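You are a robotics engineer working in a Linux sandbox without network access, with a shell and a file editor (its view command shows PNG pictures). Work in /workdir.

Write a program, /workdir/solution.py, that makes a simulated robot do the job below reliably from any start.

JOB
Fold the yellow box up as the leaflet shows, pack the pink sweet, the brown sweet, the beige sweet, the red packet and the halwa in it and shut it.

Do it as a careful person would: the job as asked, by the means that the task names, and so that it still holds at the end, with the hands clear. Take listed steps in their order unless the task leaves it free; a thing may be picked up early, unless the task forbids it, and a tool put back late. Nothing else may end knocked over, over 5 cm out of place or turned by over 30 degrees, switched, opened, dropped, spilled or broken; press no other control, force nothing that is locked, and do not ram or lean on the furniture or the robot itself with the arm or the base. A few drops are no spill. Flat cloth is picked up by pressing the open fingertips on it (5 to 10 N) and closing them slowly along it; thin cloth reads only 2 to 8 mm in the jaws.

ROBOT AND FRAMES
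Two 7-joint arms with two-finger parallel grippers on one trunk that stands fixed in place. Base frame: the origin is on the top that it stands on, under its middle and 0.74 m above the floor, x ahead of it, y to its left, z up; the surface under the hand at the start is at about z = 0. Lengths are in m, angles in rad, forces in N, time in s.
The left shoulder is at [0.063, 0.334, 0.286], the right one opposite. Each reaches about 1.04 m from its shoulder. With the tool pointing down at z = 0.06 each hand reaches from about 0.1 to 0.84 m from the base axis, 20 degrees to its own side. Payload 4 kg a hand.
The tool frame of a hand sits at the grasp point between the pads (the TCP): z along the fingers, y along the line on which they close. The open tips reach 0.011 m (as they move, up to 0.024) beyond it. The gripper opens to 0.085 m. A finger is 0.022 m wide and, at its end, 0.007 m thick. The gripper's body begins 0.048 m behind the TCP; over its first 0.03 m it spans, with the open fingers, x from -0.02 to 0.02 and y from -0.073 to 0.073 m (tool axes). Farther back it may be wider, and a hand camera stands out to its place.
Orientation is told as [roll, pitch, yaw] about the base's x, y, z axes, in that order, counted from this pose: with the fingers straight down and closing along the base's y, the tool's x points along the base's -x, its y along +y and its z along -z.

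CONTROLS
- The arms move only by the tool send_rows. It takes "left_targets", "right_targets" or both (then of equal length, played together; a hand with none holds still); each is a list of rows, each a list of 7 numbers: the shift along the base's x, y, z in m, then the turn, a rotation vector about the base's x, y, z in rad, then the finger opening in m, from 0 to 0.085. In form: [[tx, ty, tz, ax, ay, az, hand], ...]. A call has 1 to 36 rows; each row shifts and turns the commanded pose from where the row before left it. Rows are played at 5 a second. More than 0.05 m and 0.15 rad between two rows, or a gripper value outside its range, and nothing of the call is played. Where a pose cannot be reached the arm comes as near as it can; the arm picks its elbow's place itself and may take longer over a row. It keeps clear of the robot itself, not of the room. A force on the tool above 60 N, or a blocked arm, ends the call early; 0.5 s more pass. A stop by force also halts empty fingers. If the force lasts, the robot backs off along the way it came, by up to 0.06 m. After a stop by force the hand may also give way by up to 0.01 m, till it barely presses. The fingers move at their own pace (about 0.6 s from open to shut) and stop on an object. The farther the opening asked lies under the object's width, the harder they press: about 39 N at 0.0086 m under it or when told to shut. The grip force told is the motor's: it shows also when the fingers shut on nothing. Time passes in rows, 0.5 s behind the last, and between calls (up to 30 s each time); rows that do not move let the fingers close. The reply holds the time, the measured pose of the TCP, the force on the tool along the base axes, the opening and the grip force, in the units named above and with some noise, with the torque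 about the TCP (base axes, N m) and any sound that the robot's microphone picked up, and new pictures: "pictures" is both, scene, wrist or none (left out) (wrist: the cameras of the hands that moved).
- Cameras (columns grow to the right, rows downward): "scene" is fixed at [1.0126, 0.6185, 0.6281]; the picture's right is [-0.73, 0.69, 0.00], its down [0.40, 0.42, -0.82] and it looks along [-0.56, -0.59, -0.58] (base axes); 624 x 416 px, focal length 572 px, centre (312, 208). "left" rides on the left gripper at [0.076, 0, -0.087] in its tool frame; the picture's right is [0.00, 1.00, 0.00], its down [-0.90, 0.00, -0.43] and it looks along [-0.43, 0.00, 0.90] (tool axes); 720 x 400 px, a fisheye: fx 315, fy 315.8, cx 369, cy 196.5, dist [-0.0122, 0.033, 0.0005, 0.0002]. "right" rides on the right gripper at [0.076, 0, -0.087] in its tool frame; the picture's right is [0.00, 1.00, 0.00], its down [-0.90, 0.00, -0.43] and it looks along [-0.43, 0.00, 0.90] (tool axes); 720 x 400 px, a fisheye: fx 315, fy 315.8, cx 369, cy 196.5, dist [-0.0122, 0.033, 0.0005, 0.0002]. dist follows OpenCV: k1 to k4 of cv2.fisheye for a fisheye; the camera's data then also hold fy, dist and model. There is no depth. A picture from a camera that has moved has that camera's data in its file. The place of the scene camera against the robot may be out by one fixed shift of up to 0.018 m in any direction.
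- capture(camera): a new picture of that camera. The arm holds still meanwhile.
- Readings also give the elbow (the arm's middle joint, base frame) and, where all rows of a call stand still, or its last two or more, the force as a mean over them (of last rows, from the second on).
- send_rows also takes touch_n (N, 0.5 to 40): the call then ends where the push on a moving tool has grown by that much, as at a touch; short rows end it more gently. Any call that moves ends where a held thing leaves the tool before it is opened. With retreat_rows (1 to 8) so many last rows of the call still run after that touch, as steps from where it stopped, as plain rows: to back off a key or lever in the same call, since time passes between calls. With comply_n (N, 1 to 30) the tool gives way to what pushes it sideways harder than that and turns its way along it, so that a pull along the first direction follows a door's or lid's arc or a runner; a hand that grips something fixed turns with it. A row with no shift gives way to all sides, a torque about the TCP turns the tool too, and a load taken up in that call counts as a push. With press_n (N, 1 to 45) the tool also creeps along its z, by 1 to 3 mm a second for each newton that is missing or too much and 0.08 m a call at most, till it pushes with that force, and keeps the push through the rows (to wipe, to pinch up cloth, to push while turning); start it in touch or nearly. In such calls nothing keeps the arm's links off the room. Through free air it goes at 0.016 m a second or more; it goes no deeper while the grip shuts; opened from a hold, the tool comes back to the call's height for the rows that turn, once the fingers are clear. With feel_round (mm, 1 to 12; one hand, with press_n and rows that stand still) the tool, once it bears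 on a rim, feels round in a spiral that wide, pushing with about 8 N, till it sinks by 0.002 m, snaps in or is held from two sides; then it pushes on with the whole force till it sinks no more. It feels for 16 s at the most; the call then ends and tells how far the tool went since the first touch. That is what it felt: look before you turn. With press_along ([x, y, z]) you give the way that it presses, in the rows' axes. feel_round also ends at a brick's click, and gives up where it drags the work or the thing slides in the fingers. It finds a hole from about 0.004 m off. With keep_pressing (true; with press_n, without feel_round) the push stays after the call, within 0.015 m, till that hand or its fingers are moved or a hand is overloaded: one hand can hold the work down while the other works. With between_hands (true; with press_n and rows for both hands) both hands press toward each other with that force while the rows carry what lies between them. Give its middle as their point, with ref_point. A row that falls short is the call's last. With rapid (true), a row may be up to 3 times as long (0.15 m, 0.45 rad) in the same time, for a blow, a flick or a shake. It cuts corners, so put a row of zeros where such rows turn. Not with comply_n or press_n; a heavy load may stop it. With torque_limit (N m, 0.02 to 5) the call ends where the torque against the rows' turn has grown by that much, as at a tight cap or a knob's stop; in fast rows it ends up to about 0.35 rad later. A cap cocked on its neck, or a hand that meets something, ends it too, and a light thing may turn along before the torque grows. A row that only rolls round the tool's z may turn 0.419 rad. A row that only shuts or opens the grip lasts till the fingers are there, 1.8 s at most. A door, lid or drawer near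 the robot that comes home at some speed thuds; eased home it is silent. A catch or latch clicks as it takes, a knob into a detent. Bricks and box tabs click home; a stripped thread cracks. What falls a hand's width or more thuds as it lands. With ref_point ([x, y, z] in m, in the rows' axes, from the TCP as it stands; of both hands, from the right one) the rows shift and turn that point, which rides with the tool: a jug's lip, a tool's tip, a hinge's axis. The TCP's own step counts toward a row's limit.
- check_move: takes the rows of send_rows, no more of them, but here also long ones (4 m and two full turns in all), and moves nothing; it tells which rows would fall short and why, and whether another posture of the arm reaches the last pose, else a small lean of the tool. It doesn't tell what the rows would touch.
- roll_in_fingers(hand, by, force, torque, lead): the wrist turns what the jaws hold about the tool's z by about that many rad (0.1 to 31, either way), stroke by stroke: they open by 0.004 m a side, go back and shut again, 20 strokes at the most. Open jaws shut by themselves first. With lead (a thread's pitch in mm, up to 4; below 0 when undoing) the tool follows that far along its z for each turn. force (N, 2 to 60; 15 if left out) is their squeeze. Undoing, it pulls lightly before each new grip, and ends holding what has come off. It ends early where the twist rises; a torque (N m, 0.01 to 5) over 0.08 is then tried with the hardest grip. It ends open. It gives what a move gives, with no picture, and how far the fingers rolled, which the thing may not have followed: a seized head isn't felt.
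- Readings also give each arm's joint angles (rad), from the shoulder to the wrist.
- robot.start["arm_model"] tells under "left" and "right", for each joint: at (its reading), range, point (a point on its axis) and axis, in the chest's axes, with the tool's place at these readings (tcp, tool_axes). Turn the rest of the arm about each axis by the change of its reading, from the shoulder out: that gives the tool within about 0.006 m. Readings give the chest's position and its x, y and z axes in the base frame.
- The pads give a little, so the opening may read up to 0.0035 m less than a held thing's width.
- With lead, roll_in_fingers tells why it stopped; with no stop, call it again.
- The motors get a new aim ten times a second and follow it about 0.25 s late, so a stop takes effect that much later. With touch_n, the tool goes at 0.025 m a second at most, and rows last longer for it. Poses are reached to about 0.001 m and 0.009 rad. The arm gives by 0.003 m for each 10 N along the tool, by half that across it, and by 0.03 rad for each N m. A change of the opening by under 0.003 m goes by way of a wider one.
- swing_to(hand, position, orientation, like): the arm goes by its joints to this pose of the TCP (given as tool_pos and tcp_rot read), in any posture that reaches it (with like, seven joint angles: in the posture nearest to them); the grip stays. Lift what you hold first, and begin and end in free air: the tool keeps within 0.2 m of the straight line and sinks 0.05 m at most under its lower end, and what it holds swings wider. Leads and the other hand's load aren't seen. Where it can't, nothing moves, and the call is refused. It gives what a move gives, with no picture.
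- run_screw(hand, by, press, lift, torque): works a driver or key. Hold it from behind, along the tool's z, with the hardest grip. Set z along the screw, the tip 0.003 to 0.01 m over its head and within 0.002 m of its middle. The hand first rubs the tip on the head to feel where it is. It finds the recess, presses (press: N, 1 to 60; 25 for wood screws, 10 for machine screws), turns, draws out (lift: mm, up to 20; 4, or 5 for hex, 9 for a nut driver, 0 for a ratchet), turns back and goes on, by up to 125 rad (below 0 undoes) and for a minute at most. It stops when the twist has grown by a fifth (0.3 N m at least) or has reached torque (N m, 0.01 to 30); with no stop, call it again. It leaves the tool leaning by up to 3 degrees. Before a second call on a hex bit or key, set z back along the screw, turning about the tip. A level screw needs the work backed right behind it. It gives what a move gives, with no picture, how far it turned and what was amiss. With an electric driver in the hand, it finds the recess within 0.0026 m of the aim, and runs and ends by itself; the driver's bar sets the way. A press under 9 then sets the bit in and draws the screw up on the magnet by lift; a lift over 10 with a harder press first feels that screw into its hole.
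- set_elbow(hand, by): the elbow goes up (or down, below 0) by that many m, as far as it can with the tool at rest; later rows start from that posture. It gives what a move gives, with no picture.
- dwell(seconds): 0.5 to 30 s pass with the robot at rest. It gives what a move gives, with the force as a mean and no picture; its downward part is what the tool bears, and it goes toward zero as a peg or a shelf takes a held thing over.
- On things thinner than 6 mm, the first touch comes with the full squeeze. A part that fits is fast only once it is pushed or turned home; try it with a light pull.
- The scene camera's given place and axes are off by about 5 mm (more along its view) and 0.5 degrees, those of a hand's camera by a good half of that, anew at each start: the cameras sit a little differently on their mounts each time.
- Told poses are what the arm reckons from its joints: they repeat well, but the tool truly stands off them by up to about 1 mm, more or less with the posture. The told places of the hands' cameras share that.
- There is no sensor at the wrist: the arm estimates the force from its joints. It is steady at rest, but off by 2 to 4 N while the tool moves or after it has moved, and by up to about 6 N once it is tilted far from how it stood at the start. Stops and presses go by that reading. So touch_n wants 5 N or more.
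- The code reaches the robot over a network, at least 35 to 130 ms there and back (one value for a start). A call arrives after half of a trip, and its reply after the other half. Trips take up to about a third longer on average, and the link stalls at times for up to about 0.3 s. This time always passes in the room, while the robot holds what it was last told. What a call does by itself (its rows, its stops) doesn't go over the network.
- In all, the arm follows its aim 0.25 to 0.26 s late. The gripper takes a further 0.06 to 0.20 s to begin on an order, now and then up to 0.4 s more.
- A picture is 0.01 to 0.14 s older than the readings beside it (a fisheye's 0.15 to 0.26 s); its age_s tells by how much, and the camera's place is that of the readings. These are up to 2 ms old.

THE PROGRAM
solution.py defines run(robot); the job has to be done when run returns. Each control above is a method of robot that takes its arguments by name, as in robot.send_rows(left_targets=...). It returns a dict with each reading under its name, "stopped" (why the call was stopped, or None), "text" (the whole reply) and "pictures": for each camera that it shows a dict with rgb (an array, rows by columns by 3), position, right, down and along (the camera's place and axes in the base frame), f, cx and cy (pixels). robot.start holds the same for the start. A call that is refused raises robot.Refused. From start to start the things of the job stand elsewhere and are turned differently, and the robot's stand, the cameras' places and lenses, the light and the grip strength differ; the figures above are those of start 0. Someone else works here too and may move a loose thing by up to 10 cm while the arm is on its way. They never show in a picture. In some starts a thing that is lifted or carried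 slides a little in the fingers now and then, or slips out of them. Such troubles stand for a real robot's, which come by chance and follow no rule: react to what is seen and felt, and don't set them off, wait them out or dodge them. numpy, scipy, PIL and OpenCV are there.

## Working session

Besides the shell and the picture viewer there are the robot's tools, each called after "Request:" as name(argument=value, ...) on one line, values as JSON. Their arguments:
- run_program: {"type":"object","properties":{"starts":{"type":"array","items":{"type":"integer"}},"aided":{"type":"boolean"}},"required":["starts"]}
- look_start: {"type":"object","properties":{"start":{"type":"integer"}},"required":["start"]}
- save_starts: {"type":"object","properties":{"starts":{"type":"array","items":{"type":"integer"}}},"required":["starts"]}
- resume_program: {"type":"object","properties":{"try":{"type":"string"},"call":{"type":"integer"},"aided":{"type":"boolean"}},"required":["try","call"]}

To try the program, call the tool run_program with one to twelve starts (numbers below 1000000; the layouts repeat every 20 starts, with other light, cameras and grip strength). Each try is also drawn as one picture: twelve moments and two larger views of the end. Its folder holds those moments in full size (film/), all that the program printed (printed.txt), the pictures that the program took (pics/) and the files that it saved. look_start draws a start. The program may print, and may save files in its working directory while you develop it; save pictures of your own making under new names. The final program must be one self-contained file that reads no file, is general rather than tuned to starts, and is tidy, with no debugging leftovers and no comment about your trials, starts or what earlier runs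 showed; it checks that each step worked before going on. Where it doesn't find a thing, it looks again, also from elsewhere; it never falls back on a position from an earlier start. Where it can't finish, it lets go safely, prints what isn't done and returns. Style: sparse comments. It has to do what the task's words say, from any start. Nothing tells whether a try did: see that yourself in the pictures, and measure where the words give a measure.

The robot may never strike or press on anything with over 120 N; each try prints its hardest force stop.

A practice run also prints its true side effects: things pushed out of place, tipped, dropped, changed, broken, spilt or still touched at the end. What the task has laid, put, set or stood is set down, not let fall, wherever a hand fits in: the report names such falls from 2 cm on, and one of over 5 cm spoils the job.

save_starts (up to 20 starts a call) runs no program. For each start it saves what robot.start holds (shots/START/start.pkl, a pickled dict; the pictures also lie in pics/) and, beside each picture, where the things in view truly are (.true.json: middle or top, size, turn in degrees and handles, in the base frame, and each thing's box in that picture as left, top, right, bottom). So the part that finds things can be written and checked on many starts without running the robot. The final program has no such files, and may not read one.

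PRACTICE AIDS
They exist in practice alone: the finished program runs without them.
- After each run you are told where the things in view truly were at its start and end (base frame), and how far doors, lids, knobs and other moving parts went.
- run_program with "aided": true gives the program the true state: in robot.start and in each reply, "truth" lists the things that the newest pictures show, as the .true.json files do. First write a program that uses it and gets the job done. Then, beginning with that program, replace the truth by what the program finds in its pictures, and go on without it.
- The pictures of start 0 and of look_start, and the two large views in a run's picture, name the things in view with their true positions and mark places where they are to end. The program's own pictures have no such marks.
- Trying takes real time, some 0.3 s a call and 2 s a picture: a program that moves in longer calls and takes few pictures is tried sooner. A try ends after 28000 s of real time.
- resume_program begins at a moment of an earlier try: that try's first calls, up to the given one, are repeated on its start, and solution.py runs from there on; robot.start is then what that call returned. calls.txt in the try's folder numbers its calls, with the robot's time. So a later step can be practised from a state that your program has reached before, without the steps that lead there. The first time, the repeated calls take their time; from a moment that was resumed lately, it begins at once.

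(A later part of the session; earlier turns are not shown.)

```bash
cd /workdir && ls && wc -l core.py model.py sight.py things.py fold.py lid.py pack.py dev.py deveyes.py mock.py && cat core.py
```

```text
build.sh
core.py
dev.py
deveyes.py
exp.py
exp_007.py
exp_008.py
exp_013.py
eyes_true.py
fitc.py
fold.py
itemdata.py
lg.sh
lib0.py
lid.py
mock.py
model.py
old
pack.py
pics
runs
shape.py
sheet.py
shots
sight.py
solution.py
start0
t_bat.py
t_c.py
t_cal.py
t_fol.py
t_h.py
t_it.py
t_rep.py
things.py
tools.py
v
  214 core.py
  109 model.py
  148 sight.py
   83 things.py
  324 fold.py
  182 lid.py
  186 pack.py
   58 dev.py
   44 deveyes.py
   44 mock.py
 1392 total
import re
from collections import namedtuple

import cv2
import numpy as np
from scipy.optimize import least_squares
from scipy.spatial.transform import Rotation

rad, deg = np.radians, np.degrees
X, Y, Z = np.eye(3)
DOWN = np.diag([-1.0, 1.0, -1.0])
HANDS = ('left', 'right')
TIP = 0.0238
YAW_MID = rad(-145)
SHOULDER = {'left': np.array([0.063, 0.334, 0.286]), 'right': np.array([0.063, -0.334, 0.286])}
WRIST_TO_TIP, REACH = 0.333, (0.25, 0.69)
COMPLIANCE = np.array([[0.69, 0, 0.25], [0, 0.95, 0], [0.25, 0, 0.67]]) / 1000


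def turn(vec):
    return Rotation.from_rotvec(vec).as_matrix()


def rotvec(matrix):
    return Rotation.from_matrix(matrix).as_rotvec()


def wrap(angle, mid=0.0):
    return (angle - mid + np.pi) % (2 * np.pi) - np.pi + mid


def unit(v):
    return np.asarray(v, float) / np.linalg.norm(v, axis=-1, keepdims=True)


def attitude(yaw, lean_x=0.0, lean_y=0.0):
    """Tool axes for a yaw and a lean of the wrist toward +x and +y, in degrees."""
    return turn(rad([-lean_y, lean_x, 0])) @ turn(Z * rad(yaw)) @ DOWN


def split(axes):
    """Tilt (a rotation vector) and yaw of the tool, the yaw within the wrist's range."""
    side = np.cross(-Z, axes[:, 2])
    tilt = side / max(np.linalg.norm(side), 1e-9) * np.arccos(np.clip(-axes[2, 2], -1, 1))
    flat = turn(-tilt) @ axes
    return tilt, wrap(np.arctan2(-flat[0, 1], flat[1, 1]), YAW_MID)


def tip_length(opening):
    return np.interp(opening, [0, 0.02, 0.04, 0.06, 0.085], [TIP, 0.0234, 0.0216, 0.0182, 0.011])


class Pose:
    def __init__(self, pos, axes, opening):
        self.pos, self.axes, self.opening = np.array(pos, float), axes, float(opening)

    def shifted(self, by):
        return Pose(self.pos + by, self.axes, self.opening)

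    def opened(self, opening):
        return Pose(self.pos, self.axes, opening)

    def above(self, height):
        return self.shifted(Z * max(0, height - self.tip()[2]))

    def tip(self, x=0.0, y=0.0):
        return self.pos + self.axes @ [x, y, tip_length(self.opening)]


def give(hand, pos, force):
    """How far beyond a contact the arm must aim to press on it with this force."""
    out = unit((pos - SHOULDER[hand]) * [1, 1, 0])
    basis = np.array([out, np.cross(Z, out), Z])
    beyond = basis.T @ COMPLIANCE @ basis @ force
    return beyond * min(1, 0.029 / (np.linalg.norm(beyond) + 1e-9))


def pressing(hand, pose, force):
    return pose.shifted(give(hand, pose.pos, force))


def in_reach(hand, pose):
    """Leans the tool about its tip where the arm would be too stretched or too folded."""
    tip, axes = pose.tip(), pose.axes
    for _ in range(3):
        home = SHOULDER[hand] - (tip - WRIST_TO_TIP * axes[:, 2])
        excess = np.linalg.norm(home) - np.clip(np.linalg.norm(home), *REACH)
        axes = turn(unit(np.cross(-axes[:, 2], home)) * excess / WRIST_TO_TIP) @ axes
    return Pose(tip - axes[:, 2] * tip_length(pose.opening), axes, pose.opening)


def against(pose, normal):
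    """Backs the shut fingertips off along a surface's normal till they only touch it."""
    return pose.shifted(normal * (np.abs(normal @ pose.axes[:, :2]) @ [0.011, 0.007]))


def between(a, b, step=0.04, swing=0.13):
    (tilt_a, yaw_a), (tilt_b, yaw_b) = split(a.axes), split(b.axes)
    angle = np.hypot(np.linalg.norm(tilt_b - tilt_a), yaw_b - yaw_a)
    n = int(max(1, np.ceil(np.linalg.norm(b.pos - a.pos) / step), np.ceil(angle / swing)))
    while True:
        poses = [Pose(a.pos + t * (b.pos - a.pos),
                      turn(tilt_a + t * (tilt_b - tilt_a)) @ turn(Z * (yaw_a + t * (yaw_b - yaw_a))) @ DOWN,
                      a.opening + t * (b.opening - a.opening)) for t in np.arange(1, n + 1) / n]
        if all(np.linalg.norm(rotvec(q.axes @ p.axes.T)) < 0.148 for p, q in zip([a] + poses, poses)):
            return poses
        n += 1


class Arms:
    def __init__(self, robot):
        self.robot, self.reply, self.aim, self.clicks = robot, robot.start, {}, 0
        for hand in HANDS:
            self.aim[hand] = self.pose(hand)

    def pose(self, hand):
        axes = Rotation.from_euler('xyz', self.reply[hand + '_tcp_rot']).as_matrix() @ DOWN
        return Pose(self.reply[hand + '_tool_pos'], axes, np.clip(self.width(hand), 0, 0.085))

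    def width(self, hand):
        return self.reply[hand + '_grip_width']

    def force(self, hand):
        return np.array(self.reply[hand + '_force'])

    def resync(self, hand):
        self.aim[hand] = self.pose(hand).opened(self.aim[hand].opening)

    def trim(self, hand):
        """In free air, takes out any offset that a pose out of reach has left between the aim and the tool."""
        if np.linalg.norm(self.lag(hand)) > 0.0025 or np.linalg.norm(rotvec(self.pose(hand).axes @ self.aim[hand].axes.T)) > 0.03:
            self.resync(hand)

    def path(self, hand, poses, step=0.04):
        rows, last = [], self.aim[hand]
        for pose in poses:
            rows += between(last, pose, step)
            last = pose
        return rows

    def move(self, step=0.04, left=None, right=None, again=4, **options):
        """Takes each hand through its poses; gives the reason if the motion was stopped."""
        paths = {h: self.path(h, p, step) for h, p in zip(HANDS, (left, right)) if p}
        count = max(map(len, paths.values()))
        for first in range(0, count, 36):
            targets = {}
            for hand, poses in paths.items():
                rows = targets[hand + '_targets'] = []
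                for i in range(first, min(count, first + 36)):
                    a, b = self.aim[hand], poses[min(i, len(poses) - 1)]
                    rows.append([*map(float, b.pos - a.pos), *map(float, rotvec(b.axes @ a.axes.T)), b.opening])
                    self.aim[hand] = b
            self.reply = self.robot.send_rows(**targets, **options)
            trace(self, paths, options)
            text = self.reply['text']
            self.clicks += text.count('click')
            stop = self.reply['stopped'] or ('out of reach' if 'out of reach' in text else None)
            if not stop:
                continue
            slack = {h: [self.aim[h]] for h in HANDS
                     if h not in paths and np.linalg.norm(self.force(h)) < 700 * np.linalg.norm(self.lag(h))}
            for hand in (*paths, *slack):
                self.resync(hand)
            # Card that slides between the fingers sets off the alarm for a lost load, which slackens both arms.
            alarm = re.search(r'row (\d+).*left the tool', text)
            if alarm and slack and again >= 0:
                self.move(0.012, again=-1, **slack)
            if alarm and again > 0:
                rest = {h: poses[min(first + int(alarm[1]), len(poses) - 1):] for h, poses in paths.items()}
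                return self.move(step, again=again - 1, **rest, **options)
            return stop

    def go(self, hand, *poses, **options):
        return self.move(**{hand: poses}, **options)

    def rise(self, hand, height):
        """The way up till the fingertips are at this height, first easing off whatever they press on."""
        here, lag = self.aim[hand], self.lag(hand)
        eased = between(here, here.shifted(lag), 0.012) if np.linalg.norm(lag) > 0.004 else [here]
        return eased + [in_reach(hand, eased[-1].above(height))]

    def over(self, hand, pose, height):
        return self.rise(hand, height) + [in_reach(hand, pose.above(height)), pose.shifted(Z * 0.012), pose]

    def lag(self, hand):
        return self.pose(hand).pos - self.aim[hand].pos

    def swing(self, hand, pose, like):
        angles = Rotation.from_matrix(pose.axes @ DOWN).as_euler('xyz')
        self.reply = self.robot.swing_to(hand=hand, position=list(map(float, pose.pos)),
                                         orientation=list(map(float, angles)), like=like)
        self.resync(hand)


class Frame:
    """A level frame under a thing's middle. The box's x points to its far side, its y to its front wall."""

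    def __init__(self, x, y, yaw, z=0.0):
        self.put(x, y, yaw, z)

    def put(self, x, y, yaw, z=0.0):
        self.origin, self.yaw = np.array([x, y, z]), yaw
        self.axes = turn(Z * yaw)

    def world(self, point):
        return self.origin + np.asarray(point, float) @ self.axes.T

    def local(self, point):
        return (np.asarray(point, float) - self.origin) @ self.axes

    def tool(self, point, axes, opening=0.0, x=0.0, y=0.0):
        """The pose that brings the fingertips, or a corner (x, y) of them, to a point of the box."""
        axes = self.axes @ axes
        return Pose(self.world(point) - axes @ [x, y, tip_length(opening)], axes, opening)
```

```bash
cd /workdir && cat fold.py
```

```text
FOLDING_PLACE, PACKING_PLACE = Frame(0.58, -0.15, 0), Frame(0.575, -0.05, 0)
LEFT_HOLD, RIGHT_HOLD = attitude(-90, -8, 30), attitude(-270, 0, -30)
ALONG, SLANT = attitude(-180), attitude(-270, 0, -25)
ROLL_X, FRONT_PIN = 0.04, np.array([0, 8, -35])


def attempts(count, failure):
    """Counts tries for a loop that leaves on success."""
    yield from range(count)
    raise Failed(failure)


def inspect(arms, eyes, box, hand, y, expected={}, height=0.17, axes=ALONG, x=-0.01):
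    """Looks where the box is and how the panels that were worked on stand, from other places if need be."""
    for dx, dy, dz in ((0, 0, 0), (0.03, 0.03, 0.03), (-0.02, -0.02, 0.08)):
        view = box.tool([x + dx, y + dy * (1 if hand == 'left' else -1), height + dz], axes)
        arms.go(hand, *arms.rise(hand, 0.1), in_reach(hand, view))
        arms.trim(hand)
        if eyes.follow(box, [eyes.look(hand)], expected, (None, NEARBY)):
            return
    if not eyes.follow(box, [eyes.look(camera) for camera in (hand, 'scene')], expected, (NEARBY, ANYWHERE)):
        raise Failed('the box cannot be made out')


def slide(arms, box, goal):
    """One stroke of dragging the card under two fingertips."""
    spin = np.clip(1.5 * wrap(goal.yaw - box.yaw), -rad(64), rad(64))
    shift = 1.15 * (goal.origin - box.origin)
    steps = int(max(np.linalg.norm(shift) / 0.012, abs(spin) / 0.09)) + 2
    down, stroke = {}, {}
    for hand, side, axes in (('left', 1, attitude(-90, 0, 18)), ('right', -1, attitude(-270, 0, -18))):
        tips = [box.origin + t * shift + side * 0.11 * turn(Z * spin * (t - 0.5)) @ Y + Z * CARD
                for t in np.linspace(0, 1, steps + 1)]
        touch = [against(Pose(tip - axes[:, 2] * TIP, axes, 0), Z) for tip in tips]
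        down[hand] = arms.over(hand, touch[0].shifted(Z * 0.002), 0.08)
        stroke[hand] = [pressing(hand, touch[0], -14 * Z)] * 2
        stroke[hand] += [pressing(hand, b, 6 * unit(b.pos - a.pos + 1e-6) - 14 * Z) for a, b in zip(touch, touch[1:])]
        stroke[hand] += [stroke[hand][-1], touch[-1], touch[-1].shifted(Z * 0.03)]
    arms.move(**down)
    arms.move(**stroke)
    box.put(*goal.origin[:2], box.yaw + spin / 1.5)


def survey(arms, eyes, box, yaws, height=0.2):
    poses = {}
    for hand, y, yaw in zip(HANDS, (0.05, -0.17), yaws):
        tip = box.origin * [0, 1, 0] + [0.55, y, height]
        poses[hand] = arms.rise(hand, 0.08) + [in_reach(hand, Pose(tip + Z * TIP, attitude(yaw), 0))]
    arms.move(**poses)
    for hand in HANDS:
        arms.trim(hand)
    return [eyes.look(hand) for hand in HANDS]


def place_blank(arms, eyes, box):
    eyes.follow(box, [eyes.look('scene')], {}, [ANYWHERE])
    seen = True
    for _ in attempts(12, 'the blank cannot be found or slid to a free place'):
        sights = survey(arms, eyes, box, (-90, -270), 0.2 if seen else 0.28)
        seen = eyes.follow(box, sights, {})
        if not seen:
            eyes.follow(box, [eyes.look('scene')], {}, [ANYWHERE])
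        elif np.linalg.norm(box.origin - FOLDING_PLACE.origin) < 0.008 and abs(box.yaw) < rad(3):
            break
        else:
            slide(arms, box, FOLDING_PLACE)
    eyes.calibrate(box, sights + survey(arms, eyes, box, (-180, -180)))


def hold(arms, hand, box, point, axes, force):
    """Pins the card down with the shut fingertips, unless they are there already."""
    touch = against(box.tool([*point, CARD], axes), Z)
    firm = pressing(hand, touch, box.axes @ force)
    if np.linalg.norm(firm.pos - arms.aim[hand].pos) > 0.008:
        arms.go(hand, *arms.over(hand, touch.shifted(Z * 0.002), 0.08), *between(touch, firm, 0.008))


class Crease:
    """A level fold line, worked with the narrow side of the shut fingers."""

    def __init__(self, hand, box, hinge, out, reach, axes):
        self.hand, self.box, self.out, self.reach, self.axes = hand, box, out, reach, axes
        self.hinge = np.array([*hinge, HINGE_Z])

    def place(self, point, force=(0, 0, 0)):
        pose = self.box.tool(self.hinge + point, self.axes, x=-0.011 * np.sign(self.axes[:, 0] @ self.out))
        return pressing(self.hand, pose, self.box.axes @ force)

    def at(self, angle, radius, inward=0.0, onward=0.0):
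        along = self.out * np.cos(rad(angle)) + Z * np.sin(rad(angle))
        across = Z * np.cos(rad(angle)) - self.out * np.sin(rad(angle))
        return self.place(radius * along - CARD / 2 * across, onward * across - inward * along)

    def beside(self, angle):
        r, a = self.reach, rad(angle)
        return self.place(self.out * (r * np.cos(a) + CARD / 2 * np.sin(a)) + Z * max(0.002, r * np.sin(a) - 0.012),
                          -4 * self.out)


def prise(arms, crease, force, top=50):
    """Lifts a flat panel by friction on its edge, and lets it spring back to a slant."""
    hand, r = crease.hand, crease.reach
    poses = arms.over(hand, crease.at(0, r + 0.007).shifted(Z * 0.002), 0.08)
    poses += [crease.at(0, r + 0.007, 0, -3), crease.at(0, r + 0.003, 0, -3)]
    poses += [crease.at(0, r, force * t, -3) for t in (0, 0.3, 0.6, 1, 1)]
    arms.go(hand, *poses)
    arms.go(hand, *[crease.at(a, r, force, min(a / 4, 4)) for a in np.linspace(0, top, 14)])
    arms.go(hand, crease.at(top, r + 0.008), crease.at(top / 2, r + 0.008), crease.at(4, r + 0.008))


def lift(arms, crease, angle, force):
    """Brings the fingers beside a panel's free edge, prising it up first if it lies flat."""
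    if angle < 12:
        prise(arms, crease, force)
        peek('prised')
    else:
        arms.go(crease.hand, *arms.over(crease.hand, crease.at(4, crease.reach + 0.008), 0.08))


def fold_over(arms, crease, angle, force, seconds):
    """Bends a slanting panel far past its place and holds it there, since it springs back."""
    hand, radius = crease.hand, crease.reach - 0.012
    arc = np.linspace(90, angle, 8)
    arms.go(hand, *[crease.beside(a) for a in range(2, 90, 6)],
            *[crease.at(a, radius, 0, np.interp(a, [angle - 15, angle], [7, force])) for a in arc])
    arms.robot.dwell(seconds=seconds)
    peek('over')
    back = [crease.at(a, radius) for a in np.linspace(angle - 15, 0.6 * angle - 20, 6)]
    arms.go(hand, *back, back[-1].shifted(Z * 0.04))


def raise_sides(arms, eyes, box):
    for side, name in SIDES.items():
        panel = name + ' side'
        crease = Crease('right', box, (side * SIDE_X, -0.005), side * X, WALL, attitude(-180, -5 if side > 0 else 0))
        for attempt in attempts(4, f'the {panel} does not stay up'):
            hold(arms, 'left', box, (-side * 0.045, 0.025), LEFT_HOLD, [side * 8, 0, -35])
            arms.go('right', box.tool([side * 0.15, -0.07, 0.11], crease.axes))
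            lift(arms, crease, box.angle[panel], 17 + attempt)
            fold_over(arms, crease, 150 + 2 * attempt, 17, 6)
            inspect(arms, eyes, box, 'right', -0.08, {panel: 88, name + ' front ear': -30, name + ' back ear': -65})
            if box.angle[panel] > 84:
                break


def fold_ear(arms, hand, box, side, end, angle):
    axes = attitude(-180, side * 4, end * 24)
    poses = []
    for a in rad([-50, -35, -20, *np.arange(0, angle - 3, 9), angle, angle - 25, angle - 50, angle - 75]):
        along = end * Y * np.cos(a) - side * X * np.sin(a)
        normal = side * X * np.cos(a) + end * Y * np.sin(a)
        height = np.interp(deg(a), [25, 80], [0.012, 0.026])
        point = np.array([side * (SIDE_X + 0.002), end * EAR_Y, height]) + along * 0.04 + normal * CARD / 2
        poses.append(against(box.tool(point, axes), box.axes @ normal))
    arms.go(hand, *arms.over(hand, poses[0], 0.075), *poses[1:-3])
    arms.robot.dwell(seconds=4)
    peek('ear over')
    arms.go(hand, *poses[-3:], poses[-1].shifted(Z * 0.05))


def fold_ears(arms, eyes, box, hand, end):
    ears = {side: f"{name} {'front' if end > 0 else 'back'} ear" for side, name in SIDES.items()}
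    for attempt in attempts(3, 'the ears do not stay in'):
        for side in (-1, 1):
            if box.angle[ears[side]] < 74:
                fold_ear(arms, hand, box, side, end, 146 + 4 * attempt)
        inspect(arms, eyes, box, hand, end * 0.1, {'far side': 85, 'near side': 85, **dict.fromkeys(ears.values(), 82)})
        if min(box.angle[ear] for ear in ears.values()) >= 74:
            break


def nudge_side(arms, box, side, depth):
    def at(x):
        return against(box.tool([side * x, 0.05, 0.03], attitude(-180, side * 4, 24)), box.axes @ (side * X))
    inner = at(SIDE_X - depth)
    arms.go('left', *arms.over('left', at(0.118), 0.075), *between(at(0.118), inner, 0.005), inner, inner,
            at(0.11), at(0.11).above(0.075))


def turn_ears_in(arms, eyes, box):
    fold_ears(arms, eyes, box, 'right', -1)
    arms.move(left=arms.rise('left', 0.085) + [box.tool([-0.11, 0.12, 0.085], attitude(-180, 0, 24))],
              right=[box.tool([0, -0.1, 0.11], RIGHT_HOLD)])
    hold(arms, 'right', box, (0, -0.03), RIGHT_HOLD, [0, 0, -25])
    fold_ears(arms, eyes, box, 'left', 1)
    for attempt in attempts(4, 'the sides lean outward'):
        leaning = [side for side, name in SIDES.items() if box.angle[name + ' side'] < (88 if attempt < 2 else 85)]
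        if not leaning:
            break
        for side in leaning:
            nudge_side(arms, box, side, 0.003 + 0.004 * attempt)
        inspect(arms, eyes, box, 'left', 0.1, {'far side': 90, 'near side': 90})


def fork(box, x, inner, outer, force=(0, 0, 0)):
    """The open left fingers with their tips at two points (y, z) of the box."""
    dy, dz = np.subtract(outer, inner)
    opening = np.hypot(dy, dz)
    pose = box.tool([x, *inner], attitude(-180, 0, deg(np.arctan2(-dz, dy))), opening, y=opening / 2)
    return pressing('left', pose, box.axes @ force)


def crease_inner_wall(arms, eyes, box):
    """With the narrow wall top pinned down, all the bend goes into the inner wall's own crease."""
    axes = attitude(-90, 3, 3)
    middle, tab = Crease('left', box, (0.015, INNER_Y), Y, INNER, axes), Crease('left', box, (0.06, INNER_Y), Y, INNER + TAB, axes)
    arms.go('left', box.tool([0.05, 0.24, 0.11], axes))
    for attempt in attempts(4, 'the inner wall does not lift'):
        hold(arms, 'right', box, (-0.02, INNER_Y - 0.013), attitude(-270, -32, 0), [0, 8, -38])
        peek('pinned')
        lift(arms, middle, box.angle['inner wall'], 17 + attempt)
        arms.go('left', tab.at(4, tab.reach + 0.008), *[tab.beside(a) for a in range(2, 88, 5)])
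        arms.robot.dwell(seconds=5)
        peek('over')
        arms.go('left', *[tab.beside(a) for a in (65, 50, 35)], tab.at(20, tab.reach + 0.02))
        inspect(arms, eyes, box, 'left', 0.15, {'inner wall': 43}, 0.13, attitude(-90), x=0.07)
        if box.angle['inner wall'] > 30:
            break


def raise_front(arms, eyes, box):
    inner = Crease('left', box, (0.05, INNER_Y), Y, INNER + TAB, attitude(-90))
    front = Crease('left', box, (0.0, FRONT_Y), Y, INNER_Y + CARD / 2 - FRONT_Y, inner.axes)
    for attempt in attempts(3, 'the inner wall does not stay over'):
        hold(arms, 'right', box, (0, -0.02), RIGHT_HOLD, FRONT_PIN)
        arms.go('left', *arms.over('left', inner.at(4, inner.reach + 0.008), 0.08))
        fold_over(arms, inner, 146 + 3 * attempt, 7, 5)
        inspect(arms, eyes, box, 'left', 0.14, {'inner wall': 84}, 0.13, inner.axes, x=0.03)
        if box.angle['inner wall'] > 75:
            break
    for attempt in attempts(4, 'the front wall does not lift'):
        lift(arms, front, box.angle['front wall'], 17 + attempt)
        arms.go('left', *[front.beside(a) for a in range(2, 93, 6)])
        arms.robot.dwell(seconds=5)
        peek('over')
        arms.go('left', *[front.beside(a) for a in (75, 60, 45)], front.at(25, front.reach + 0.02))
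        inspect(arms, eyes, box, 'left', 0.17, {'front wall': 50, 'inner wall': 84})
        if box.angle['front wall'] > 30:
            break


def roll_front(arms, box):
    """One finger stands the front wall up, and the other swings the inner wall down over the ears."""
    def straddle(inner, outer, push=0):
        return fork(box, ROLL_X, np.array(inner) / 1000, np.array(outer) / 1000, -push * Y)

    hold(arms, 'right', box, (0, -0.02), RIGHT_HOLD, FRONT_PIN)
    arms.go('right', arms.aim['right'], press_n=36, press_along=unit(box.axes @ FRONT_PIN).tolist(), keep_pressing=True)
    arms.go('left', straddle((95, 115), (150, 63)), straddle((67, 67), (122, 15)))
    for *stage, widest in (((29, 79), (84, 27), 7, 90), ((41, 58), (84, 26), 7, 70), ((43, 45), (84, 24), 7, 60),
                           ((49, 34), (84, 22), 6, 47), ((58, 25), (84, 20), 4, 39), ((66, 20), (84, 19), 2, 35)):
        stop = arms.go('left', straddle(*stage), step=0.004, again=0)
        peek('rolled')
        if not stop and (np.linalg.norm(arms.lag('left')) > 0.02 or arms.width('left') > widest / 1000):
            arms.go('left', *[straddle((22, 45), (95, 28))] * 2, straddle((60, 90), (135, 55)), straddle((95, 125), (165, 85)),
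                    step=0.012)
            return False
    return True


def latch_front(arms, box):
    """The left fingers keep the double wall together while the right ones press its tabs into their slots."""
    def squeeze(opening, height=0.02):
        return box.tool([ROLL_X, 0.078, height], ALONG, opening)

    def press(hand, top, *forces):
        for force in forces:
            if arms.clicks < 2:
                arms.go(hand, *[pressing(hand, top, box.axes @ [0, -0.25 * force, -force])] * 5, step=0.004)

    axes = attitude(-270, -18, 0)
    right_top = against(box.tool([-0.075, 0.077, 0.053], axes), Z)
    arms.go('left', squeeze(0.014), squeeze(0.007), squeeze(0.007))
    peek('squeezed')
    arms.go('right', *arms.rise('right', 0.075), box.tool([-0.075, -0.02, 0.08], axes))
    arms.trim('right')
    arms.go('right', right_top.shifted(Z * 0.02), right_top.shifted(Z * 0.006))
    press('right', right_top, 20, 32)
    if arms.clicks < 2:
        arms.go('left', squeeze(0.007, 0.01), step=0.002)
    press('right', right_top, 42)
    arms.go('left', squeeze(0.05))
    arms.go('left', squeeze(0.05).above(0.075))
    peek('left off')
    if arms.clicks < 2:
        left_top = box.tool([0.05, 0.077, 0.053], ALONG)
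        arms.go('left', left_top.shifted(Z * 0.02), left_top.shifted(Z * 0.02), left_top.shifted(Z * 0.004))
        press('right', right_top, 35)
        press('left', left_top, 15, 28, 40)
        arms.go('left', *arms.rise('left', 0.08))
    arms.go('right', right_top, right_top.shifted(Z * 0.02), right_top.shifted(box.axes @ [-0.02, -0.09, 0.04]), step=0.015)


def fold_front(arms, eyes, box):
    crease_inner_wall(arms, eyes, box)
    raise_front(arms, eyes, box)
    rolled, arms.clicks = {'front wall': 90, 'wall top': 85, 'inner wall': 95}, 0
    for attempt in attempts(5, 'the tabs do not click home'):
        if roll_front(arms, box):
            latch_front(arms, box)
        if arms.clicks:
            box.angle.update({**rolled, 'far front ear': 90, 'near front ear': 90})
        arms.go('right', *arms.rise('right', 0.08), box.tool([-0.1, -0.16, 0.1], ALONG))
        arms.trim('right')
        inspect(arms, eyes, box, 'left', 0.04, {} if arms.clicks else rolled)
        if arms.clicks >= 2 or (attempt >= 2 and box.angle['front wall'] > 82):
            break
    if arms.clicks < 2:
        print('The front wall stands, but not both tabs were heard to click.')


def carry(arms, eyes, box, goal=PACKING_PLACE):
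    def grip(frame, opening):
        return frame.tool([ROLL_X, 0.078, 0.025], ALONG, opening)
    for _ in attempts(3, 'the box cannot be slid to the tray'):
        arms.go('left', *arms.over('left', grip(box, 0.04), 0.07), grip(box, 0), grip(box, 0))
        arms.go('left', grip(goal, 0), step=0.015)
        arms.go('left', grip(goal, 0.04))
        box.put(*goal.origin[:2], goal.yaw)
        inspect(arms, eyes, box, 'left', 0.02)
        if np.linalg.norm(box.origin - goal.origin) < 0.015:
            break
```

```bash
cd /workdir && cat model.py sight.py
```

```text
SIDE_X, FRONT_Y, EAR_Y, WING_X, INNER_Y, LID_END = 0.0965, 0.0815, 0.0785, 0.0926, 0.136, -0.283
CARD, HINGE_Z, WALL, INNER, TAB, LID, TUCK = 0.003, 0.0015, 0.048, 0.047, 0.003, 0.1537, 0.038
SIDES = {1: 'far', -1: 'near'}

Kind = namedtuple('Kind', 'width length height colour place')
ITEMS = {'pink sweet': Kind(0.04, 0.07, 0.02, (198, 115, 118), (0.054, -0.032)),
         'brown sweet': Kind(0.04, 0.07, 0.02, (144, 84, 44), (0, -0.032)),
         'beige sweet': Kind(0.04, 0.07, 0.018, (184, 140, 76), (-0.054, -0.032)),
         'red packet': Kind(0.066, 0.046, 0.02, (154, 42, 34), (0.038, 0.038)),
         'halwa': Kind(0.051, 0.051, 0.021, (210, 121, 27), (-0.04, 0.038))}
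LABEL, TRAY_Z = (222, 203, 169), 0.004


class Failed(Exception):
    pass


def cutting_plan():
    """Each panel's parent and its outline on the flat blank, in mm; the first two corners span its crease."""
    def strip(x0, y0, x1, y1):
        return [(-x0, y0), (x0, y0), (x1, y1), (-x1, y1)]

    plan = {'floor': (None, strip(96.5, -81.5, 96.5, 81.5)),
            'front wall': ('floor', strip(96, 81.5, 96, 129.3)),
            'wall top': ('front wall', strip(93, 129.3, 93, 136.3)),
            'inner wall': ('wall top', strip(93, 136.3, 90.6, 183)),
            'back wall': ('floor', strip(96, -81.5, 96, -129.3)),
            'lid': ('back wall', strip(92.6, -129.3, 92.6, -283)),
            'flap': ('lid', strip(86.7, -283, 75.5, -321))}
    for sign, side in SIDES.items():
        for name, parent, outline in (
                ('side', 'floor', [(96.5, -78.5), (96.5, 78.5), (144, 78.5), (144, -78.5)]),
                ('front ear', side + ' side', [(98, 78.5), (142, 78.5), (142, 119), (131.5, 138.4), (98, 138.4)]),
                ('back ear', side + ' side', [(98, -78.5), (142, -78.5), (142, -113), (132, -132.4), (98, -132.4)]),
                ('tab', 'inner wall', [(34, 183), (70, 183), (68, 186), (36, 186)]),
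                ('wing', 'lid', [(92.6, -273.5), (92.6, -133.5), (103, -139), (117, -153), (131, -177), (131, -259.3)])):
            plan[f'{side} {name}'] = parent, [(sign * x, y) for x, y in outline]
    return {name: (parent, np.c_[np.array(outline) / 1000, np.full(len(outline), HINGE_Z)])
            for name, (parent, outline) in plan.items()}


PLAN = cutting_plan()
PANELS = list(PLAN)


class Box(Frame):
    def __init__(self):
        super().__init__(0.55, 0, 0)
        self.angle = dict.fromkeys(PANELS, 0.0)

    def state(self, **angles):
        return np.array([*self.origin[:2], self.yaw, *rad(list({**self.angle, **angles}.values()))])

    def adopt(self, state):
        self.put(*state[:2], wrap(state[2]))
        self.angle = dict(zip(PANELS, deg(state[3:])))


class Card:
    """The blank as jointed slabs. A state is x, y, yaw and the creases' angles."""

    def __init__(self):
        self.planes = np.tile([0, 0, 1, CARD], (len(PLAN), 8, 1))
        self.planes[:, 1] = [0, 0, -1, 0]
        self.cut = np.zeros(self.planes.shape[:2], bool)
        owner, rim, tangent = [], [], []
        for i, (name, (_, outline)) in enumerate(PLAN.items()):
            creases = [other[:2] for child, (parent, other) in PLAN.items() if name in (child, parent) and 'tab' not in child]
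            for j, (a, b) in enumerate(zip(outline, np.roll(outline, -1, 0))):
                out = unit(np.cross(b - a, Z))
                out *= np.sign(out @ (a - outline.mean(0)))
                self.planes[i, j + 2] = [*out, out @ a]
                self.cut[i, j + 2] = not any(np.allclose((crease - a) @ out, 0) for crease in creases)
                count = round(np.linalg.norm(b - a) / 0.007)
                rim += [a + (k + 0.5) / count * (b - a) + Z * face for k in range(count) for face in (-CARD / 2, CARD / 2)]
                owner += [i] * 2 * count
                tangent += [unit(b - a)] * 2 * count
        self.owner, self.rim, self.tangent = np.array(owner), np.array(rim), np.array(tangent)
        self.hinges = np.cross(Z, self.planes[:, 2, :3])

    def fold(self, state, camera):
        """The turn and the shift that take each panel from the flat blank into a camera's axes."""
        position, axes = camera
        turns, shifts = turn(self.hinges * state[3:, None]), np.zeros((len(PLAN), 3))
        turns[0], shifts[0] = axes.T @ turn(Z * state[2]), ([*state[:2], 0] - position) @ axes
        for i, (parent, outline) in list(enumerate(PLAN.values()))[1:]:
            j = PANELS.index(parent)
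            shifts[i] = shifts[j] + turns[j] @ (outline[0] - turns[i] @ outline[0])
            turns[i] = turns[j] @ turns[i]
        return turns, shifts

    def rays(self, folded, chosen=slice(None)):
        turns, shifts = (part[self.owner[chosen]] for part in folded)
        return unit(np.einsum('nij,nj->ni', turns, self.rim[chosen]) + shifts)

    def looks_yellow(self, folded, rays):
        """Whether each ray first meets a face of the card, and not a cut edge or the room."""
        normals = np.einsum('pij,pkj->pki', folded[0], self.planes[..., :3])
        offsets = self.planes[..., 3] + np.einsum('pki,pi->pk', normals, folded[1])
        nearness = (normals / (offsets[..., None] + 1e-12)).astype(np.float32) @ rays.T.astype(np.float32)
        facing = offsets < 0
        leave = nearness.max(1, initial=0, where=~facing[..., None])
        face = nearness.min(1, initial=1e6, where=(facing & ~self.cut)[..., None])
        enter = np.minimum(face, nearness.min(1, initial=1e6, where=(facing & self.cut)[..., None]))
        enter[enter <= leave] = 0
        first = enter.argmax(0), np.arange(len(rays))
        return (enter[first] > 0) & (enter[first] == face[first])


class Sight:
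    """One picture, with how yellow it is and where a gripper hides the view."""

    def __init__(self, picture, mount):
        self.picture, self.mount, self.f = picture, mount, picture['f']
        self.rgb = cv2.GaussianBlur(np.float32(picture['rgb']), (0, 0), 0.6)
        r, g, b = cv2.split(self.rgb)
        self.yellow = np.clip(((g - 0.3 * r - 0.7 * b) / (r + 12) - 0.12) / 0.14, 0, 1)
        dark = np.uint8((self.rgb.max(2) < 110) & (r - b < 0.42 * r + 5))
        dark = cv2.morphologyEx(cv2.medianBlur(dark, 5), cv2.MORPH_OPEN, np.ones((8, 8)))
        self.clear = 1 - np.float32(cv2.dilate(dark, np.ones((11, 11)), borderValue=1))

    def camera(self):
        axes = np.array([self.picture[key] for key in ('right', 'down', 'along')]).T
        return self.picture['position'] + axes @ self.mount[3:], axes @ turn(self.mount[:3])

    def sample(self, image, rays):
        lens, (x, y, z) = self.picture, np.moveaxis(np.atleast_2d(rays), -1, 0)
        radius = np.hypot(x, y) + 1e-9
        angle = np.minimum(np.arctan2(radius, z), 1.4)
        bent = angle * np.polyval([*lens['dist'][::-1], 1], angle ** 2) if lens.get('model') == 'fisheye' else np.tan(angle)
        columns, rows = lens['cx'] + self.f * bent * x / radius, lens['cy'] + lens.get('fy', self.f) * bent * y / radius
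        values = cv2.remap(image, np.float32(columns), np.float32(rows), cv2.INTER_LINEAR)
        return values.reshape(rays.shape[:-1] + image.shape[2:])

    def at(self, image, points):
        position, axes = self.camera()
        return self.sample(image, (points - position) @ axes)


Edges = namedtuple('Edges', 'chosen rays across offsets strength')
Area = namedtuple('Area', 'span spins')
NEARBY, ANYWHERE = Area(0.12, [0]), Area(0.25, rad(range(0, 360, 60)))


class BoxFinder:
    """Fits the jointed card to the borders of the yellow in pictures."""

    def __init__(self):
        self.card, self.tolerance = Card(), 6

    def edges(self, sight, state, reach):
        """The borders that should show, and the best step from yellow within so many pixels of each."""
        card, folded = self.card, self.card.fold(state, sight.camera())
        rays = card.rays(folded)
        tangents = np.einsum('nij,nj->ni', folded[0][card.owner], card.tangent)
        across, chosen = unit(np.cross(rays, tangents)) / sight.f, np.flatnonzero(sight.sample(sight.clear, rays) > 0.5)

        def change(pixels):
            ray, step = rays[chosen], pixels * across[chosen]
            return np.subtract(*card.looks_yellow(folded, np.r_[ray - step, ray + step]).reshape(2, -1) * 1)

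        way = change(0.3)
        chosen, way = chosen[way != 0], way[way != 0]
        across[chosen] *= way[:, None]
        chosen = chosen[change(2) > 0]
        if not len(chosen):
            return Edges(chosen, rays[:0], rays[:0], *np.zeros((2, 0)))
        steps = np.arange(-reach - 2.5, reach + 2.6, 0.5)
        profile = sight.sample(sight.yellow, rays[chosen, None] + across[chosen, None] * steps[:, None])
        fall = cv2.filter2D(profile, -1, np.array([[1, 1, 1, 1, 0.5, 0, -0.5, -1, -1, -1, -1]]) / 4.5)[:, 5:-5]
        fall *= 1 - 0.3 * (steps[5:-5] / reach) ** 2
        return Edges(chosen, rays[chosen], across[chosen] * sight.f ** 2, steps[5:-5][fall.argmax(1)], fall.max(1))

    def score(self, sights, state, reach):
        """How much border is where the state wants it, less what is missing; and the share found."""
        seen = [self.edges(sight, state, reach) for sight in sights]
        found = np.concatenate([np.clip(edges.strength / 0.5, 0, 1) for edges in seen])
        crowding = np.concatenate([np.exp((edges.rays @ edges.rays.T - 1) * (sight.f / 5) ** 2).sum(1)
                                   for sight, edges in zip(sights, seen)])
        return ((2.2 * found - 1.2) / crowding).sum(), found.sum() / max(len(found), 40)

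    def refine(self, sights, start, loose, reaches, mounts=()):
        """Least squares on the pose, on the creases that are loose by so many rad, and on the given cameras' mounts."""
        slack = np.r_[0.02, 0.02, 0.1, np.broadcast_to(loose, len(PLAN)), ([0.006] * 3 + [0.003] * 3) * len(mounts), 0.5]
        free, values = np.flatnonzero(slack), np.r_[start, np.ravel(mounts), 0]

        def settle(x):
            changed = values.copy()
            changed[free] += x * slack[free]
            for mount, new in zip(mounts, changed[len(start):-1].reshape(-1, 6)):
                mount[:] = new
            return changed[:len(start)], changed[-1]

        def misfit(x):
            state, bleed = settle(x)
            pixels = np.concatenate([
                (((self.card.rays(self.card.fold(state, sight.camera()), edges.chosen) - edges.rays) * edges.across).sum(1)
                 - edges.offsets + bleed) * (edges.strength > 0.25) for sight, edges in zip(sights, seen)]) / (0.4 + reach / 8)
            return np.r_[0.4 * np.sign(pixels) * np.sqrt(np.log1p(pixels ** 2)), x]

        x = np.zeros(len(free))
        for reach in reaches:
            seen = [self.edges(sight, settle(x)[0], reach) for sight in sights]
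            x = least_squares(misfit, x, max_nfev=8, ftol=1e-3).x
        return settle(x)[0]

    def search(self, sights, state, span):
        """The best place on a grid round the state: yellow on the panels, and none on the table beside them."""
        turns, shifts = self.card.fold(np.r_[0, 0, 0, state[3:]], (np.zeros(3), np.eye(3)))
        on = np.concatenate([(0.75 * self.card.rim[self.card.owner == i][::9] + 0.25 * outline.mean(0)) @ turns[i].T + shifts[i]
                             for i, (_, outline) in enumerate(PLAN.values())])
        table = np.stack(np.meshgrid(np.arange(-0.18, 0.19, 0.025), np.arange(-0.36, 0.23, 0.025), 0), -1).reshape(-1, 3)
        gap = (np.linalg.norm((table[:, None] - on)[..., :2], axis=2) - 0.4 * on[:, 2]).min(1)
        points = np.r_[on, table[(gap > 0.03) & (gap < 0.055)]]
        weights = np.where(np.arange(len(points)) < len(on), 1, -1.5)
        maps = [cv2.GaussianBlur((sight.yellow - 0.4) * sight.clear, (0, 0), 3) for sight in sights]
        state = state.copy()
        for span, spin, count in ((span, 0.52, round(span / 0.018)), (0.016, 0.12, 4)):
            grid = np.linspace(-span, span, 2 * count + 1)
            places = np.stack(np.meshgrid(state[0] + grid, state[1] + grid, 0), -1).reshape(-1, 3)
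            yaws = state[2] + np.linspace(-spin, spin, 9)
            scores = np.array([sum(sight.at(image, places[:, None] + points @ turn(Z * yaw).T) @ weights
                                   for sight, image in zip(sights, maps)) for yaw in yaws])
            i, j = np.unravel_index(scores.argmax(), scores.shape)
            state[:3] = *places[j, :2], yaws[i]
        return state

    def scan(self, sights, state, panel):
        index = PANELS.index(panel)
        length = np.ptp(PLAN[panel][1] @ self.card.planes[index, 2, :3])
        angles = np.arange(*rad([-70, 110] if panel.endswith(' ear') else [0, 125]), 0.0035 / length)
        tries = np.tile(state, (len(angles), 1))
        tries[:, index + 3] = angles
        return max([state, *tries], key=lambda other: self.score(sights, other, 3)[0] - 2 * np.abs(other - state).sum())

    def fit(self, sights, state, moved):
        state = self.refine(sights, state, 0, (14, 6))
        for panel in moved:
            state = self.scan(sights, state, panel)
        loose = [0.15 if panel in moved else 0.04 * (abs(angle) > 0.1) for panel, angle in zip(PANELS, state[3:])]
        return self.refine(sights, state, loose, (6, 3, 2))

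    def follow(self, box, sights, expected, searches=(None, NEARBY, ANYWHERE)):
        """Updates the box from pictures, trying the panels that were worked on as expected and as they were before."""
        starts = [box.state(**expected), box.state()][:1 + bool(expected)]
        for area in searches:
            guesses = starts if not area else [self.search(sights, start + np.eye(len(start))[2] * spin, area.span)
                                               for start in starts for spin in area.spins]
            fits = [self.fit(sights, guess, expected) for guess in guesses]
            (_, share), best = max(((self.score(sights, state, self.tolerance), state) for state in fits), key=lambda pair: pair[0])
            log('   follow', area and area.span, round(share, 2))
            if share > 0.7:
                box.adopt(best)
                return True
        return False
```

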